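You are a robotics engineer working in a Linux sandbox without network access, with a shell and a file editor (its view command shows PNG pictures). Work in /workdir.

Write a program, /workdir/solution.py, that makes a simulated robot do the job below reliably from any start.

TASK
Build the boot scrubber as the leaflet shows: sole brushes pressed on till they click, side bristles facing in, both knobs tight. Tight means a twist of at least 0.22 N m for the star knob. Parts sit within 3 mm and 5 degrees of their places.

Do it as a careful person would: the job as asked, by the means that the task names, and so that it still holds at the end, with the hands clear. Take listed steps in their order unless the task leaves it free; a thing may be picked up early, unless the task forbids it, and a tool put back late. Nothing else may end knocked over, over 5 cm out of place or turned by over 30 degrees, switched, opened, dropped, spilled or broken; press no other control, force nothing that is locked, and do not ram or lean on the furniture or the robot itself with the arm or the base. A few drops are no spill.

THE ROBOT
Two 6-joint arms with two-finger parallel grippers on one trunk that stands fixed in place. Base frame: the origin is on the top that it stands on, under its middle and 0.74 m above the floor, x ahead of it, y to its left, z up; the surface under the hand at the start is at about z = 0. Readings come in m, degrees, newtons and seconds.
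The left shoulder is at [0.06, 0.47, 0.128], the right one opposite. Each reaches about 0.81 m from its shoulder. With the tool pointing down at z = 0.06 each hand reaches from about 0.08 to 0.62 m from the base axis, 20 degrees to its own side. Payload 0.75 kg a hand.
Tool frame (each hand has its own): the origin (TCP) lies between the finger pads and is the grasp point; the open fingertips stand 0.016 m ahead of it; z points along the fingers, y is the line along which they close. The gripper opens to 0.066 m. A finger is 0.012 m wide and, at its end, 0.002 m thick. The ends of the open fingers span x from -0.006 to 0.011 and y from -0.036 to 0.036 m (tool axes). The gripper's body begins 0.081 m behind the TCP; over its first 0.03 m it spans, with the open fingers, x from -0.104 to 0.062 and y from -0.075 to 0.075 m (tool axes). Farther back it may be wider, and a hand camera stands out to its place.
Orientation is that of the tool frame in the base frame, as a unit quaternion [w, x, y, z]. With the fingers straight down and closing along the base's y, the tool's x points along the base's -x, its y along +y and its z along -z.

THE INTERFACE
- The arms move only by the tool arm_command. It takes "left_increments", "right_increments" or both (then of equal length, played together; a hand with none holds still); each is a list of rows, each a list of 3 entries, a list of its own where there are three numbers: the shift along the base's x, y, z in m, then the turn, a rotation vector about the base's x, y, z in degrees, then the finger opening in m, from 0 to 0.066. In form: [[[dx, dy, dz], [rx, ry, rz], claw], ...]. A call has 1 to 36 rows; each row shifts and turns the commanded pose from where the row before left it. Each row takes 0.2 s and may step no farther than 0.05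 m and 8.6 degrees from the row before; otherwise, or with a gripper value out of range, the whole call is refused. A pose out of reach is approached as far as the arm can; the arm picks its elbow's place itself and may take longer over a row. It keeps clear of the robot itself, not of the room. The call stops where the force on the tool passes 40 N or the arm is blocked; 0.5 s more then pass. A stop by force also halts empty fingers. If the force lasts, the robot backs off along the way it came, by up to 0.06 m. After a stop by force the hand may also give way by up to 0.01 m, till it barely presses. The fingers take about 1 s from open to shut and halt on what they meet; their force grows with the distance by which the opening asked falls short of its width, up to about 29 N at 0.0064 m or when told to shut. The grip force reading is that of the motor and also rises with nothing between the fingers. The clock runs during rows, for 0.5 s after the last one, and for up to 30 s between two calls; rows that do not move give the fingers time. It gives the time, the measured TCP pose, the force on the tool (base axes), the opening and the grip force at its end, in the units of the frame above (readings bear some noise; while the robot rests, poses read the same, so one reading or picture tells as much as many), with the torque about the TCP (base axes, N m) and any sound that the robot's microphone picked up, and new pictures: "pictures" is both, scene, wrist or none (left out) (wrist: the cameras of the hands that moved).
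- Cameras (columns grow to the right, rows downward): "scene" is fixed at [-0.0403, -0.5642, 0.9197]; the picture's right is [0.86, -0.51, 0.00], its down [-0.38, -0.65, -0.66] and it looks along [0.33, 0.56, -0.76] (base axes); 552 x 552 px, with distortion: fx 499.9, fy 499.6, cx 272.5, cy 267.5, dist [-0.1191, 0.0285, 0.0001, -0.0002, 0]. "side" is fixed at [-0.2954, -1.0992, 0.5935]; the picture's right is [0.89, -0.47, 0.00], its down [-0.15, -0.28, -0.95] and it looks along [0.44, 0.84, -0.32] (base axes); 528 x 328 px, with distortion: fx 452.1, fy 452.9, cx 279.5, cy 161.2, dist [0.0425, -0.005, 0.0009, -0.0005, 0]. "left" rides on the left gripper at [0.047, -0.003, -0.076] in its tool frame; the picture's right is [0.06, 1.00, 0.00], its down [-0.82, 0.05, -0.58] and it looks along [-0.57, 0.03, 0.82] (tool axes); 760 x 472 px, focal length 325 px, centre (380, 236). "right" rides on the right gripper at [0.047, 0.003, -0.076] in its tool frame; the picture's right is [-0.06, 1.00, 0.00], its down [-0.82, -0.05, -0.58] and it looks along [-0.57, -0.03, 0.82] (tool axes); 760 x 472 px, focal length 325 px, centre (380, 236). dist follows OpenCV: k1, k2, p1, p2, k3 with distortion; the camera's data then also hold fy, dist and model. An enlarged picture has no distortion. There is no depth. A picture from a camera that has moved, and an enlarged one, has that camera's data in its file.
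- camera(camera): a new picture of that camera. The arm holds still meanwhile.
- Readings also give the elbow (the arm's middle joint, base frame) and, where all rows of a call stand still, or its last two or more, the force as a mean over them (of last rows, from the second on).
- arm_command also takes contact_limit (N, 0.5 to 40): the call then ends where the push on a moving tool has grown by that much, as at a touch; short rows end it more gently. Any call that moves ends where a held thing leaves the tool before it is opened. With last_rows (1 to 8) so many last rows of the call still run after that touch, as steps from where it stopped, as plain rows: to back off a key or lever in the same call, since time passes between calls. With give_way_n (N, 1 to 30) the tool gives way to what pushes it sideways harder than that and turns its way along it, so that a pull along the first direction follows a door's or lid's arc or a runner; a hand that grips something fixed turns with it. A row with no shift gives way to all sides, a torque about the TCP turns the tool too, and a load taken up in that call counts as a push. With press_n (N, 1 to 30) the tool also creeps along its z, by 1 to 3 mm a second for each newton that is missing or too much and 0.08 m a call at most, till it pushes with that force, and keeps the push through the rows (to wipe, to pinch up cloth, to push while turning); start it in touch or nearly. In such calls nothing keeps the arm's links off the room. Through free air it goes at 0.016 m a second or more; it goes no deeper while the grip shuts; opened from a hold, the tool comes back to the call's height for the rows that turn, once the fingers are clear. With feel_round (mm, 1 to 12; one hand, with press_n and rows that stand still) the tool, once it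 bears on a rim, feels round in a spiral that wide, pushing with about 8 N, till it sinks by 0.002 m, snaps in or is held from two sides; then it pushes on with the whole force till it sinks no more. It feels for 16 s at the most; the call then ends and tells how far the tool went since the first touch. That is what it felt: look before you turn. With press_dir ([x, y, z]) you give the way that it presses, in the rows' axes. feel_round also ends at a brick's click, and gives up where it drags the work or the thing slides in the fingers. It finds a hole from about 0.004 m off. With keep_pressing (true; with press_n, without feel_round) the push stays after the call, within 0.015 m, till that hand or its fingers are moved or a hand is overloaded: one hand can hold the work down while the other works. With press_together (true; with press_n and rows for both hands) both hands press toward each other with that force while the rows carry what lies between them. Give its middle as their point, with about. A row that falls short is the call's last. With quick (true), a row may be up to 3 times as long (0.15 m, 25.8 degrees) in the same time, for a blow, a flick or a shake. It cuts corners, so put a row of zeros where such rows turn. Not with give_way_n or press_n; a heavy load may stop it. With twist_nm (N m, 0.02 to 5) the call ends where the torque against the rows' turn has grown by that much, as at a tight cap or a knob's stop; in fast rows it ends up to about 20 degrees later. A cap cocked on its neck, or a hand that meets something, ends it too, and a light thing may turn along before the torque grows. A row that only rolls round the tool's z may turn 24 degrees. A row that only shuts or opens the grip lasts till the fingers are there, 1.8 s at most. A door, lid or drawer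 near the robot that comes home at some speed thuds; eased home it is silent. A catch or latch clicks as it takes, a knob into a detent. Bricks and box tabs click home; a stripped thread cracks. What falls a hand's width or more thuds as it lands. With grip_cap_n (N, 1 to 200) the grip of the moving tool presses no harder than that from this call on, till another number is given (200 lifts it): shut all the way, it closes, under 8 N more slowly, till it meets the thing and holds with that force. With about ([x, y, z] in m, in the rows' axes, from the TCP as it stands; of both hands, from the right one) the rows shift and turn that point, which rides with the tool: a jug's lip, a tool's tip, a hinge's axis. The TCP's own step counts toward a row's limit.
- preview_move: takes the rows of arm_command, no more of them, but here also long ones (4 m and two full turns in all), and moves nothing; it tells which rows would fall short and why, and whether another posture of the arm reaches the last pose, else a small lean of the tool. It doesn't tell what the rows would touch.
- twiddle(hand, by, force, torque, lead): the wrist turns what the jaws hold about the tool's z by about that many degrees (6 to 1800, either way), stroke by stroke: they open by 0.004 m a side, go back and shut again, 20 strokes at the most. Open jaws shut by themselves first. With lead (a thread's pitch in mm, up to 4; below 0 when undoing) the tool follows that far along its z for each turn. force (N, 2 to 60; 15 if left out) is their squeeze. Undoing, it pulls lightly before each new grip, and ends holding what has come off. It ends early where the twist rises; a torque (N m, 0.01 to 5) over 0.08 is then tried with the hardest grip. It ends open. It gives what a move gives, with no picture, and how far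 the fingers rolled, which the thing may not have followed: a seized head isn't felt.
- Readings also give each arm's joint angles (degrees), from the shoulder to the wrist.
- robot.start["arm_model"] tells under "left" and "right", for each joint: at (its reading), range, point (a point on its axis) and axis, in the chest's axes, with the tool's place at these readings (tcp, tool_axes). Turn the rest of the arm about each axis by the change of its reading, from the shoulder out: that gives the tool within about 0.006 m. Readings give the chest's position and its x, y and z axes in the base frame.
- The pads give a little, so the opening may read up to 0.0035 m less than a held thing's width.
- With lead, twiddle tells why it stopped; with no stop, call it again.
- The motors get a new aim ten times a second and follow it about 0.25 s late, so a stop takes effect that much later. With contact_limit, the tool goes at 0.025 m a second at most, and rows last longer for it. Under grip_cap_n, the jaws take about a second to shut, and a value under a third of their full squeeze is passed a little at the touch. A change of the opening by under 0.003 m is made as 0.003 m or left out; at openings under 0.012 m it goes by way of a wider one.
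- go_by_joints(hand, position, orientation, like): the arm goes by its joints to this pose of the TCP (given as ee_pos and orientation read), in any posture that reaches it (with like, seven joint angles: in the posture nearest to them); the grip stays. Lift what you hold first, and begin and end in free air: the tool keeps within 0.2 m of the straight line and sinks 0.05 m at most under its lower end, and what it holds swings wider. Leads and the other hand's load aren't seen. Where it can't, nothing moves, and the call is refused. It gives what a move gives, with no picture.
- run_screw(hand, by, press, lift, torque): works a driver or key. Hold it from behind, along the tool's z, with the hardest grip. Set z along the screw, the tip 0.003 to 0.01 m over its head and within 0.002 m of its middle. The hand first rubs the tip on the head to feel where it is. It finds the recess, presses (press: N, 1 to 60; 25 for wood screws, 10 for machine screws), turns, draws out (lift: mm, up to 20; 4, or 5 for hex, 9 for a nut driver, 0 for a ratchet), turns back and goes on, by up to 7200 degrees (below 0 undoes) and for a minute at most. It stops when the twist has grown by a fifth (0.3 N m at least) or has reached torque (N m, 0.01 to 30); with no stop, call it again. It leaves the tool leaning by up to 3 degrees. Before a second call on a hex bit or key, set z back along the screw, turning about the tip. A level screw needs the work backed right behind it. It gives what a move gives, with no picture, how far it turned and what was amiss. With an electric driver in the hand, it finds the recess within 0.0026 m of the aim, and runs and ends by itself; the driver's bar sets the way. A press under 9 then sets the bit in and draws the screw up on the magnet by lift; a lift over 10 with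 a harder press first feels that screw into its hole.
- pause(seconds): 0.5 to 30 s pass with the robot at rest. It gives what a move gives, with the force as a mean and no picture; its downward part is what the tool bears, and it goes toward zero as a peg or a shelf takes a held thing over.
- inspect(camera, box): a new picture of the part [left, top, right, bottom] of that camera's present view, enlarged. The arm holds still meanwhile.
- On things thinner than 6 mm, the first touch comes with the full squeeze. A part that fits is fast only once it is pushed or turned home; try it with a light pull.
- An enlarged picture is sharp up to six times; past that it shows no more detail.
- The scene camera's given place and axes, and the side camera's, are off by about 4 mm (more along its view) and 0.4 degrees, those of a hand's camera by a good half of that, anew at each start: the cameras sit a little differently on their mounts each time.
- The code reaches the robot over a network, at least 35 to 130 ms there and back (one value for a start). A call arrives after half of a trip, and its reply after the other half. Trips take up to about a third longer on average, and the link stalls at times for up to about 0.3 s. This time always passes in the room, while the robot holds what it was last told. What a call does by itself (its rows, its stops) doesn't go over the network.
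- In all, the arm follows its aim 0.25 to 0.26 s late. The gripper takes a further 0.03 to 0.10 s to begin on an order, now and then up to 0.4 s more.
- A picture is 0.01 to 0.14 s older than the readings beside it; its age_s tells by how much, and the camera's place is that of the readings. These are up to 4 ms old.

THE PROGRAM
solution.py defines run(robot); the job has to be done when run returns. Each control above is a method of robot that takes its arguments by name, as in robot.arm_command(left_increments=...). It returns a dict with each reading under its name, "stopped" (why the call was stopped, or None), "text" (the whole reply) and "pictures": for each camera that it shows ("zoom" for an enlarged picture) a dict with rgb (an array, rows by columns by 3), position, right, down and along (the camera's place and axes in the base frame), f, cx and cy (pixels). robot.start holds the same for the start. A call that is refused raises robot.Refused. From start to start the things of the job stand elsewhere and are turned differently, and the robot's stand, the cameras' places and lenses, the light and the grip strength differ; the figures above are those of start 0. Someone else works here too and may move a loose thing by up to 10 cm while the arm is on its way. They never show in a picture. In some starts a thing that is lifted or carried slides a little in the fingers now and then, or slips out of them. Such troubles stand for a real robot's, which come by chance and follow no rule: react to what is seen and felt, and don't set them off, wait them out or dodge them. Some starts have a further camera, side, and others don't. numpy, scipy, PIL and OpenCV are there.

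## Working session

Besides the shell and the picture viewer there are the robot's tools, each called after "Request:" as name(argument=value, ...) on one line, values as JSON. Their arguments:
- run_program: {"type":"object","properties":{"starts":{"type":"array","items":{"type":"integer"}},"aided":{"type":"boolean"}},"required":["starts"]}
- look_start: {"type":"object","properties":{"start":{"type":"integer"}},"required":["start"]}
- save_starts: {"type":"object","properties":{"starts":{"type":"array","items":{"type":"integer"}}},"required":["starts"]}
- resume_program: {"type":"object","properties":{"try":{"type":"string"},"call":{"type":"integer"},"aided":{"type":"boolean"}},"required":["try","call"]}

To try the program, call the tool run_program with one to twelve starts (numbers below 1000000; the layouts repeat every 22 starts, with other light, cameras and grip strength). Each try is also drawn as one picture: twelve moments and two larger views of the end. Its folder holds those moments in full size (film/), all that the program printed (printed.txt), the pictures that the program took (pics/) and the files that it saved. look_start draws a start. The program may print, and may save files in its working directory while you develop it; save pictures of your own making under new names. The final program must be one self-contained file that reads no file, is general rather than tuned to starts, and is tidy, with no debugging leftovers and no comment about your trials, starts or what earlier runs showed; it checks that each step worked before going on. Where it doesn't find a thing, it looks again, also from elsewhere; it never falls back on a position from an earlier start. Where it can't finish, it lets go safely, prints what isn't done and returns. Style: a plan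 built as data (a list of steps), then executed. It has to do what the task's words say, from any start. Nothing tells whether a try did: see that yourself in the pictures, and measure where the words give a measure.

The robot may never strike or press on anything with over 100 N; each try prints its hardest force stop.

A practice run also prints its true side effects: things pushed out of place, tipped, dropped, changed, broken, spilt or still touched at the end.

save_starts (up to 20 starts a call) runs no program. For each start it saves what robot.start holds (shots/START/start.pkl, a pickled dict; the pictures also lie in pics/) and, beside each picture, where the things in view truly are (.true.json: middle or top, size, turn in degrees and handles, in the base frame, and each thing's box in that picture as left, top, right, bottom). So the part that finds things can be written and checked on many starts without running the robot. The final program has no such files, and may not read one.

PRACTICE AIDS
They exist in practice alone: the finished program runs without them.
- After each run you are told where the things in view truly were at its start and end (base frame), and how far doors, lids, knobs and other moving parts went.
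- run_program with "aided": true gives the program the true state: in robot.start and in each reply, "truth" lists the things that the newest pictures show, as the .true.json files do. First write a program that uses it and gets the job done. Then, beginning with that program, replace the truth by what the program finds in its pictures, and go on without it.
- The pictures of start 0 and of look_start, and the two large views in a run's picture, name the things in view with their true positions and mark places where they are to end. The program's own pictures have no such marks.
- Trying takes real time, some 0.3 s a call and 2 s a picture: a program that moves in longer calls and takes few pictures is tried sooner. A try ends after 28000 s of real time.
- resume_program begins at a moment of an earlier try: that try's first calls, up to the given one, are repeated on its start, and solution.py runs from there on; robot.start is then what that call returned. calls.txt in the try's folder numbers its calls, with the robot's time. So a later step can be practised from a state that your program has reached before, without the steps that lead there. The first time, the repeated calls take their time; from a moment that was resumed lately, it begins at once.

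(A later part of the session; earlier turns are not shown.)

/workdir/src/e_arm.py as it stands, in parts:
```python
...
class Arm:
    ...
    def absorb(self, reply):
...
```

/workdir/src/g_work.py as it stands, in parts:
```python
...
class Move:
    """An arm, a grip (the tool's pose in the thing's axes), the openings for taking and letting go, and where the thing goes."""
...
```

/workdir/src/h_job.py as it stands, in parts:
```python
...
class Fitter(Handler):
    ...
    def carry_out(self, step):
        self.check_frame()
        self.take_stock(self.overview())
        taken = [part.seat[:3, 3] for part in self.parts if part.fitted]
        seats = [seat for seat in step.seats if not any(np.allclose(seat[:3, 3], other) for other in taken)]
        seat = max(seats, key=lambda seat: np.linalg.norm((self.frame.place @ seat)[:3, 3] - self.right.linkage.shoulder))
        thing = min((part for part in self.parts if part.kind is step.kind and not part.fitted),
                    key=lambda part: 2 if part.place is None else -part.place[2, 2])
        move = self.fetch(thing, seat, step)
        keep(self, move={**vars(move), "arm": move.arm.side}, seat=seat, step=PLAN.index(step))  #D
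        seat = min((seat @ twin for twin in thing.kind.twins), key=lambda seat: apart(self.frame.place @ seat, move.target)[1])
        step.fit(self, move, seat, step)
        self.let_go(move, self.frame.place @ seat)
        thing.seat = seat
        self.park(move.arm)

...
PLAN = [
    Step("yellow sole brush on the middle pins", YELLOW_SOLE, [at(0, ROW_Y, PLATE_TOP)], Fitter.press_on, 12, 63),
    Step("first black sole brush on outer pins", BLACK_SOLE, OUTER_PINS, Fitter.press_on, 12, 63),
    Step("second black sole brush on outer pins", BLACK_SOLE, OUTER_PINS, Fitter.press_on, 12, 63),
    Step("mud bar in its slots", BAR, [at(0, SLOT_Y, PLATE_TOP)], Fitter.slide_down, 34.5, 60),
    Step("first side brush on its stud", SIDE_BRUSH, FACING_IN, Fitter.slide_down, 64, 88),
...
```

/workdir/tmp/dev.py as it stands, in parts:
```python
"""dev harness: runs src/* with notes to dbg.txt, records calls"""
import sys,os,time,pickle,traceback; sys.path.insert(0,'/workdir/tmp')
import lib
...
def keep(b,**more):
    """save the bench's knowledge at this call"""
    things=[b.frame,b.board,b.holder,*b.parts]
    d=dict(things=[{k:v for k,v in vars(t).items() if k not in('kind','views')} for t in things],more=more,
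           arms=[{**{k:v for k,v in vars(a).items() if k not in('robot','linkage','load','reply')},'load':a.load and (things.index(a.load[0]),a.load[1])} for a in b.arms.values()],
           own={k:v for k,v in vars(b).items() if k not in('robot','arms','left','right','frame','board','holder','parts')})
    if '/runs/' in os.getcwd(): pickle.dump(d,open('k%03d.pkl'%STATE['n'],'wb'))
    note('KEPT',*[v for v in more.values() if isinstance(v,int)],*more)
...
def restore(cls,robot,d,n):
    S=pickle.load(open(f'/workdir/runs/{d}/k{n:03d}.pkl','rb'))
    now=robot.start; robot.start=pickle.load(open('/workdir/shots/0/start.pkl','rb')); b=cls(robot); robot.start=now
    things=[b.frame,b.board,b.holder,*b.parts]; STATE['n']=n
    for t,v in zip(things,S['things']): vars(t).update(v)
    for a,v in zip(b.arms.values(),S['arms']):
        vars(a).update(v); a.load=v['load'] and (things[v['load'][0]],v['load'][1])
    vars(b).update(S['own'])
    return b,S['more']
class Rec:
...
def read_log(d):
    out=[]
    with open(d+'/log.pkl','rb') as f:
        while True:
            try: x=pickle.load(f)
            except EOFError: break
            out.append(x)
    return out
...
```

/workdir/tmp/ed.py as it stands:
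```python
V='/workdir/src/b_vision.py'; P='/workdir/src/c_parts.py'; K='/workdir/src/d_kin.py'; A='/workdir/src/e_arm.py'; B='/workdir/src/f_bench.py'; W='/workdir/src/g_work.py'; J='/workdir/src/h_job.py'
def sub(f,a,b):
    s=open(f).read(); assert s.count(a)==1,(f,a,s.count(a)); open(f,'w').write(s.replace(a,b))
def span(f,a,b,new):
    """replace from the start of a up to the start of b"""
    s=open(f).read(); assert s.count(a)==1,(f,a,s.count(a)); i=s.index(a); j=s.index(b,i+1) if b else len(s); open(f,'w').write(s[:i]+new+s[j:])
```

Request:
run_program(starts=[0,5,13])

```text
start 0: the program ran to its end; ended at 206 s after 80 calls; force stops 0; side effects: wj sole1 is still touched; picture: runs/019_start0/film.png
truly, at the start (base frame, m): scrubber frame middle [0.295, 0.108, 0.061], turned -92.0 degrees; mud bar middle [0.443, 0.147, 0.038], turned -89.0 degrees; blue side brush middle [0.326, -0.104, 0.032], turned -91.0 degrees; blue side brush middle [0.194, -0.197, 0.033], turned 106.0 degrees; black sole brush middle [0.284, 0.353, 0.031], turned -94.0 degrees; yellow sole brush middle [0.364, 0.505, 0.017], turned 84.0 degrees; black sole brush middle [0.288, 0.417, 0.031], turned -94.0 degrees; star knob middle [0.276, 0.293, 0.023], turned -114.0 degrees; star knob middle [0.548, 0.401, 0.015], turned 140.0 degrees; sole brush board middle [0.324, 0.35, 0.004], turned -94.0 degrees; yellow glove cap middle [0.4, -0.385, 0.036], turned -90.0 degrees; blower unit middle [0.316, -0.6, 0.043], turned -90.0 degrees; blue filter cover middle [0.26, -0.348, 0.022], turned -90.0 degrees; orange boot nozzle middle [0.383, -0.311, 0.048], turned -90.0 degrees; short tube middle [0.475, -0.385, 0.052], turned -90.0 degrees; long tube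 middle [0.475, -0.311, 0.082], turned -90.0 degrees
truly, at the end (base frame, m): scrubber frame middle [0.295, 0.108, 0.061], turned -92.0 degrees; mud bar middle [0.443, 0.147, 0.038], turned -89.0 degrees; blue side brush middle [0.326, -0.104, 0.032], turned -91.0 degrees; blue side brush middle [0.194, -0.197, 0.033], turned 106.0 degrees; black sole brush middle [0.284, 0.353, 0.031], turned -94.0 degrees; yellow sole brush middle [0.448, 0.498, 0.077], turned -88.0 degrees; black sole brush middle [0.288, 0.417, 0.031], turned -94.0 degrees; star knob middle [0.276, 0.293, 0.023], turned -114.0 degrees; star knob middle [0.548, 0.401, 0.015], turned 140.0 degrees; sole brush board middle [0.324, 0.35, 0.004], turned -94.0 degrees; blower unit middle [0.316, -0.6, 0.043], turned -90.0 degrees; yellow glove cap middle [0.4, -0.385, 0.036], turned -90.0 degrees; blue filter cover middle [0.26, -0.348, 0.022], turned -90.0 degrees; short tube middle [0.475, -0.385, 0.052], turned -90.0 degrees; orange boot nozzle middle [0.383, -0.311, 0.048], turned -90.0 degrees; bar holder middle [0.443, 0.147, 0.011], turned -89.0 degrees
CRASH ^^^^^^^^^^^^^^^^^^^^^^^^^^^^^^^^^^^^^
TypeError: cannot pickle 'BufferedWriter' instances

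start 5: the program ran to its end; ended at 178 s after 65 calls; force stops 0; side effects: none; picture: runs/019_start5/film.png
truly, at the start (base frame, m): scrubber frame middle [0.28, 0.112, 0.061], turned -89.0 degrees; mud bar middle [0.478, 0.145, 0.038], turned -93.0 degrees; blue side brush middle [0.266, -0.102, 0.033], turned -100.0 degrees; blue side brush middle [0.251, -0.189, 0.033], turned -100.0 degrees; black sole brush middle [0.29, 0.355, 0.031], turned -90.0 degrees; yellow sole brush middle [0.29, 0.291, 0.031], turned -90.0 degrees; black sole brush middle [0.276, 0.447, 0.024], turned 103.0 degrees; star knob middle [0.404, 0.413, 0.023], turned 113.0 degrees; star knob middle [0.499, 0.492, 0.015], turned -62.0 degrees; sole brush board middle [0.33, 0.355, 0.004], turned -90.0 degrees; yellow glove cap middle [0.4, -0.385, 0.036], turned -90.0 degrees; blower unit middle [0.316, -0.6, 0.043], turned -90.0 degrees; blue filter cover middle [0.26, -0.348, 0.022], turned -90.0 degrees; orange boot nozzle middle [0.383, -0.311, 0.048], turned -90.0 degrees; short tube middle [0.475, -0.385, 0.052], turned -90.0 degrees; long tube middle [0.475, -0.311, 0.082], turned -90.0 degrees
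truly, at the end (base frame, m): scrubber frame middle [0.28, 0.112, 0.061], turned -89.0 degrees; mud bar middle [0.478, 0.145, 0.038], turned -93.0 degrees; blue side brush middle [0.266, -0.102, 0.033], turned -100.0 degrees; blue side brush middle [0.251, -0.189, 0.033], turned -100.0 degrees; black sole brush middle [0.29, 0.355, 0.031], turned -90.0 degrees; yellow sole brush middle [0.289, 0.292, 0.031], turned -90.0 degrees; black sole brush middle [0.276, 0.447, 0.024], turned 103.0 degrees; star knob middle [0.404, 0.413, 0.023], turned 113.0 degrees; star knob middle [0.499, 0.492, 0.015], turned -62.0 degrees; sole brush board middle [0.33, 0.355, 0.004], turned -90.0 degrees; blower unit middle [0.316, -0.6, 0.043], turned -90.0 degrees; yellow glove cap middle [0.4, -0.385, 0.036], turned -90.0 degrees; blue filter cover middle [0.26, -0.348, 0.022], turned -90.0 degrees; orange boot nozzle middle [0.383, -0.311, 0.048], turned -90.0 degrees; short tube middle [0.475, -0.385, 0.052], turned -90.0 degrees; cover board middle [0.36, -0.348, 0.012], turned -90.0 degrees
CRASH ^^^^^^^^^^^^^^^^^^^^^^^^^^^^^^^^^^^^^
TypeError: cannot pickle 'BufferedWriter' instances

start 13: the program ran to its end; ended at 166 s after 65 calls; force stops 0; side effects: none; picture: runs/019_start13/film.png
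truly, at the start (base frame, m): scrubber frame middle [0.241, 0.103, 0.061], turned -178.0 degrees; mud bar middle [0.441, 0.121, 0.038], turned -87.0 degrees; blue side brush middle [0.345, -0.088, 0.033], turned -88.0 degrees; blue side brush middle [0.319, -0.196, 0.033], turned -90.0 degrees; black sole brush middle [0.351, 0.328, 0.025], turned 81.0 degrees; yellow sole brush middle [0.272, 0.264, 0.031], turned -89.0 degrees; black sole brush middle [0.28, 0.487, 0.017], turned -63.0 degrees; star knob middle [0.512, 0.342, 0.015], turned 9.0 degrees; star knob middle [0.397, 0.406, 0.023], turned -7.0 degrees; sole brush board middle [0.311, 0.328, 0.004], turned -89.0 degrees; yellow glove cap middle [0.4, -0.385, 0.036], turned -90.0 degrees; blower unit middle [0.316, -0.6, 0.043], turned -90.0 degrees; blue filter cover middle [0.26, -0.348, 0.022], turned -90.0 degrees; orange boot nozzle middle [0.383, -0.311, 0.048], turned -90.0 degrees; short tube middle [0.475, -0.385, 0.052], turned -90.0 degrees; long tube middle [0.475, -0.311, 0.082], turned -90.0 degrees
truly, at the end (base frame, m): scrubber frame middle [0.241, 0.103, 0.061], turned -178.0 degrees; mud bar middle [0.441, 0.121, 0.038], turned -87.0 degrees; blue side brush middle [0.345, -0.088, 0.033], turned -88.0 degrees; blue side brush middle [0.319, -0.196, 0.033], turned -90.0 degrees; black sole brush middle [0.351, 0.328, 0.025], turned 81.0 degrees; yellow sole brush middle [0.267, 0.265, 0.031], turned -88.0 degrees; black sole brush middle [0.28, 0.487, 0.017], turned -63.0 degrees; star knob middle [0.512, 0.342, 0.015], turned 9.0 degrees; star knob middle [0.397, 0.406, 0.023], turned -7.0 degrees; sole brush board middle [0.311, 0.328, 0.004], turned -89.0 degrees; blower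 unit middle [0.316, -0.6, 0.043], turned -90.0 degrees; yellow glove cap middle [0.4, -0.385, 0.036], turned -90.0 degrees; blue filter cover middle [0.26, -0.348, 0.022], turned -90.0 degrees; orange boot nozzle middle [0.383, -0.311, 0.048], turned -90.0 degrees; short tube middle [0.475, -0.385, 0.052], turned -90.0 degrees; cover board middle [0.36, -0.348, 0.012], turned -90.0 degrees
CRASH ^^^^^^^^^^^^^^^^^^^^^^^^^^^^^^^^^^^^^
TypeError: cannot pickle 'BufferedWriter' instances
```

```bash
cd /workdir; python - <<'E'
import sys; sys.path.insert(0,'/workdir/tmp')
from ed import *
D='/workdir/tmp/dev.py'
sub(D,"'frame','board','holder','parts')})","'frame','board','holder','parts','last_move')})\n    m=getattr(b,'last_move',None); d['move']=m and {**vars(m),'arm':m.arm.side}")
sub(D,"    return b,S['more']","    if S.get('move'):\n        b.last_move=m=Move(*[None]*6); vars(m).update(S['move']); m.arm=b.arms[m.arm]\n    for a in b.arms.values(): a.absorb(robot.start) if a.side+'_ee_pos' in robot.start else 0\n    return b,S['more']")
sub(J,'''keep(self, move={**vars(move), "arm": move.arm.side}, seat=seat, step=PLAN.index(step))''','''keep(self, seat=seat, step=PLAN.index(step))''')
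E
for s in 0 5 13; do echo == $s; grep -v cand runs/019_start$s/dbg.txt | sed -n '/KEPT/,$p' | grep -vE "^ |^[A-Z]|^$" | cut -c1-190 | head -24; done
```

```text
== 0
46:109 KEPT 0 step
47:109 frame 0.86 [0.02 -0.00 -0.00 0.00 0.00 0.00]
53:143 seek yellow sole brush <367.5 479.3 16.4|y173.6 t90.8>
53:143 plan yellow sole brush 0 0
53:143 stage 0 0
53:143 stage 1 2022
53:143 plan yellow sole brush 4110 24 (4.7 left <-17.8 -1.9 22.5|y0.0 t90.0> <455.0 503.0 9.0|y180.0 t32.0> 0.066 0.052)
55:154 pre <367.9 478.9 14.7|y173.5 t90.4> (0.969 0.933 0.942) [0.38 -0.48 -1.65 0.43 -0.15 -0.09]
58:160 at grip [-0.85 0.57 0.23 1.72 2.19 7.13] [0.60 -0.50 1.60]
59:162 shut 0.0442 0.045 [0.70 0.60 5.10] [0.87 1.16 -0.69 0.06 0.12 -0.41]
60:164 lifted 0.0442 [1.50 0.60 -3.50]
64:172 set 2 [0.40 0.67 2.72 0.26 -0.04 0.35] [0.30 -0.20 -0.10]
65:173 set -2 [0.87 -0.08 -1.71 0.08 -0.19 0.14] [1.20 -0.90 -0.50]
66:174 set -5 [0.67 -0.20 -2.73 0.33 -0.27 0.07] [-1.00 0.70 2.70]
68:177 let go [-0.72 0.08 -2.21 0.13 0.42 -0.04] [-0.90 0.70 0.10] ()
73:189 seek yellow sole brush <455.5 494.9 -6.0|y-178.3 t0.2>
73:189 plan yellow sole brush 70 1 (0.3 left <0.0 0.0 41.0|y0.0 t180.0> <310.4 103.6 7.0|y178.0 t0.1> 0.054 0.043)
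75:196 pre <452.2 492.6 0.0|y-178.5 t0.8> (0.786 0.857 0.674) [-3.24 -2.32 5.99 -0.74 -0.00 -0.19]
78:202 at grip [0.62 0.15 -0.31 0.15 4.94 2.49] [-1.10 -0.30 1.40]
79:204 shut 0.0313 0.032 [-0.20 -0.30 9.60] [-0.54 -0.78 -0.39 -0.02 0.28 -0.03]
80:206 lifted 0.0313 [0.30 0.80 -1.90]
80:206 l last):
80:206 real 191 cpu 55.4
== 5
48:118 KEPT 0 step
49:118 frame 0.739 [-0.00 0.02 -0.00 0.01 -0.00 0.01]
55:151 seek yellow sole brush <291.3 293.7 8.2|y-179.8 t0.4>
55:151 plan yellow sole brush 140 4 (2.5 left <0.0 24.0 41.0|y180.0 t180.0> <302.3 115.2 7.1|y-178.8 t0.0> 0.054 0.043)
57:158 pre <294.3 294.6 11.8|y-179.4 t0.7> (0.803 0.674 0.796) [3.05 0.93 3.57 0.51 0.01 0.34]
60:164 at grip [-1.07 -0.01 -0.80 -1.44 -0.89 -0.84] [-0.30 0.50 1.90]
61:165 shut 0.0311 0.032 [1.40 -1.20 8.00] [-1.06 -0.00 0.31 -0.08 0.05 0.05]
62:167    ! arm_command stopped in row 5 (left hand): the held thing left the tool; the commanded pose is now the measured one stopped in row 5 (left hand): the held thing left the tool; the
62:167 SETBACK the left arm was stopped: stopped in row 5 (left hand): the held thing left the tool; the commanded pose is now the measured one
65:178 Traceback (most recent call last):
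65:178 real 161 cpu 46.8
== 13
48:113 KEPT 0 step
49:113 frame 0.672 [0.02 0.03 -0.00 0.00 0.00 0.01]
51:113 seek black sole brush None
51:113 seek mud bar None
55:144 seek yellow sole brush <270.7 265.2 5.8|y-179.4 t0.8>
55:144 plan yellow sole brush 140 1 (0.4 left <0.0 0.0 41.0|y0.0 t180.0> <242.5 86.5 7.0|y92.5 t0.1> 0.054 0.043)
57:152 pre <266.0 265.7 11.0|y-179.1 t0.9> (0.841 0.856 0.905) [-4.63 0.52 5.16 0.36 -0.01 0.30]
60:157 at grip [1.24 0.51 -0.36 -0.22 -0.58 -3.40] [-0.80 -0.90 2.20]
61:159 shut 0.0312 0.032 [-1.70 0.50 5.50] [-1.46 0.59 -0.64 0.13 0.08 0.20]
62:160    ! arm_command stopped in row 6 (left hand): the held thing left the tool; the commanded pose is now the measured one stopped in row 6 (left hand): the held thing left the tool; the
62:160 SETBACK the left arm was stopped: stopped in row 6 (left hand): the held thing left the tool; the commanded pose is now the measured one
65:166 Traceback (most recent call last):
65:166 real 149 cpu 43.4
```

```bash
cd /workdir; cat > tmp/calls.py <<'E'
from dev import *
import sys
d,lo,hi=sys.argv[1],int(sys.argv[2]),int(sys.argv[3]); side=(sys.argv+['left'])[4]; base=int((sys.argv+['left','0'])[5]) if len(sys.argv)>5 else 0
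L=read_log('/workdir/runs/'+d)
for n in range(lo,min(hi+1,len(L)+base)):
    name,kw,r=L[n-base]
    if name in('camera','inspect'): continue
    print(n,'%.1f'%r['time'],name[:7],{k:v for k,v in kw.items() if 'incr' not in k and k!='press_dir'},len(kw.get(side+'_increments',[])),np.round(np.array(r[side+'_ee_pos'])*1e3,1),r[side+'_ft_force'],r[side+'_opening'],r[side+'_grasp_force'],r.get('heard') or '',(r['stopped'] or '')[:70])
E
cd tmp; python calls.py 019_start5 60 63; python calls.py 019_start13 60 63;  python calls.py 019_start0 78 80; python calls.py 013_start5 59 63; python calls.py 013_start5 155 159
```

```text
60 163.7 arm_com {'contact_limit': 20} 8 [270.7 290.3  54.5] [-0.3, 0.5, 1.9] 0.054 0.1  
61 165.3 arm_com {} 3 [270.7 290.3  54. ] [1.4, -1.2, 8.0] 0.0311 32.5  
62 166.8 arm_com {} 7 [271.5 290.3 112. ] [0.0, 0.1, -1.5] 0.0 21.1  stopped in row 5 (left hand): the held thing left the tool; the comman
63 168.2 arm_com {} 3 [271.9 290.6 112.2] [0.5, -0.7, -0.3] 0.012 0.1  
60 157.1 arm_com {'contact_limit': 20} 8 [267.  260.   51.9] [-0.8, -0.9, 2.2] 0.054 0.0  
61 158.7 arm_com {} 3 [266.8 260.1  50.9] [-1.7, 0.5, 5.5] 0.0312 27.1  
62 160.2 arm_com {} 8 [268.7 260.  109.3] [0.2, 0.1, -2.3] 0.0 20.8  stopped in row 6 (left hand): the held thing left the tool; the comman
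63 161.6 arm_com {} 3 [268.9 260.2 109.4] [0.7, -0.4, 0.9] 0.0122 0.1  
78 202.3 arm_com {'contact_limit': 20} 8 [446.3 499.3  43.1] [-1.1, -0.3, 1.4] 0.0541 0.2  
79 203.9 arm_com {} 3 [446.4 498.4  42.4] [-0.2, -0.3, 9.6] 0.0313 28.7  
80 205.8 arm_com {} 7 [445.2 497.8  97.2] [0.3, 0.8, -1.9] 0.0313 29.6  
59 154.2 arm_com {} 5 [272.3 290.3  80. ] [-0.2, -0.4, 2.4] 0.054 0.0  
60 156.5 arm_com {'contact_limit': 20} 8 [271.7 290.9  55.2] [1.0, -1.2, 1.2] 0.054 0.1  
61 158.1 arm_com {} 3 [271.4 291.   53.6] [1.6, -1.0, 2.4] 0.0313 32.5  
62 160.3 arm_com {} 8 [272.6 292.2 114.7] [0.3, 0.2, -2.7] 0.0313 33.0  
63 165.8 arm_com {} 22 [272.9 109.3 109.4] [0.3, -0.5, -0.5] 0.0313 32.8  
155 409.8 arm_com {'contact_limit': 20} 7 [293.5 306.3  43.2] [0.8, -0.5, 1.2] 0.0659 0.0  
156 411.4 arm_com {} 3 [293.5 306.6  42.8] [0.4, -0.3, 5.4] 0.0441 33.4  
157 413.6 arm_com {} 8 [292.1 308.2 104.4] [-0.7, -0.1, -2.9] 0.0441 33.3  
158 415.5 arm_com {} 26 [293.7 311.  152.7] [-2.2, 1.4, -1.6] 0.0042 0.1 thud stopped in row 5 (left hand): the held thing left the tool; the comman
```

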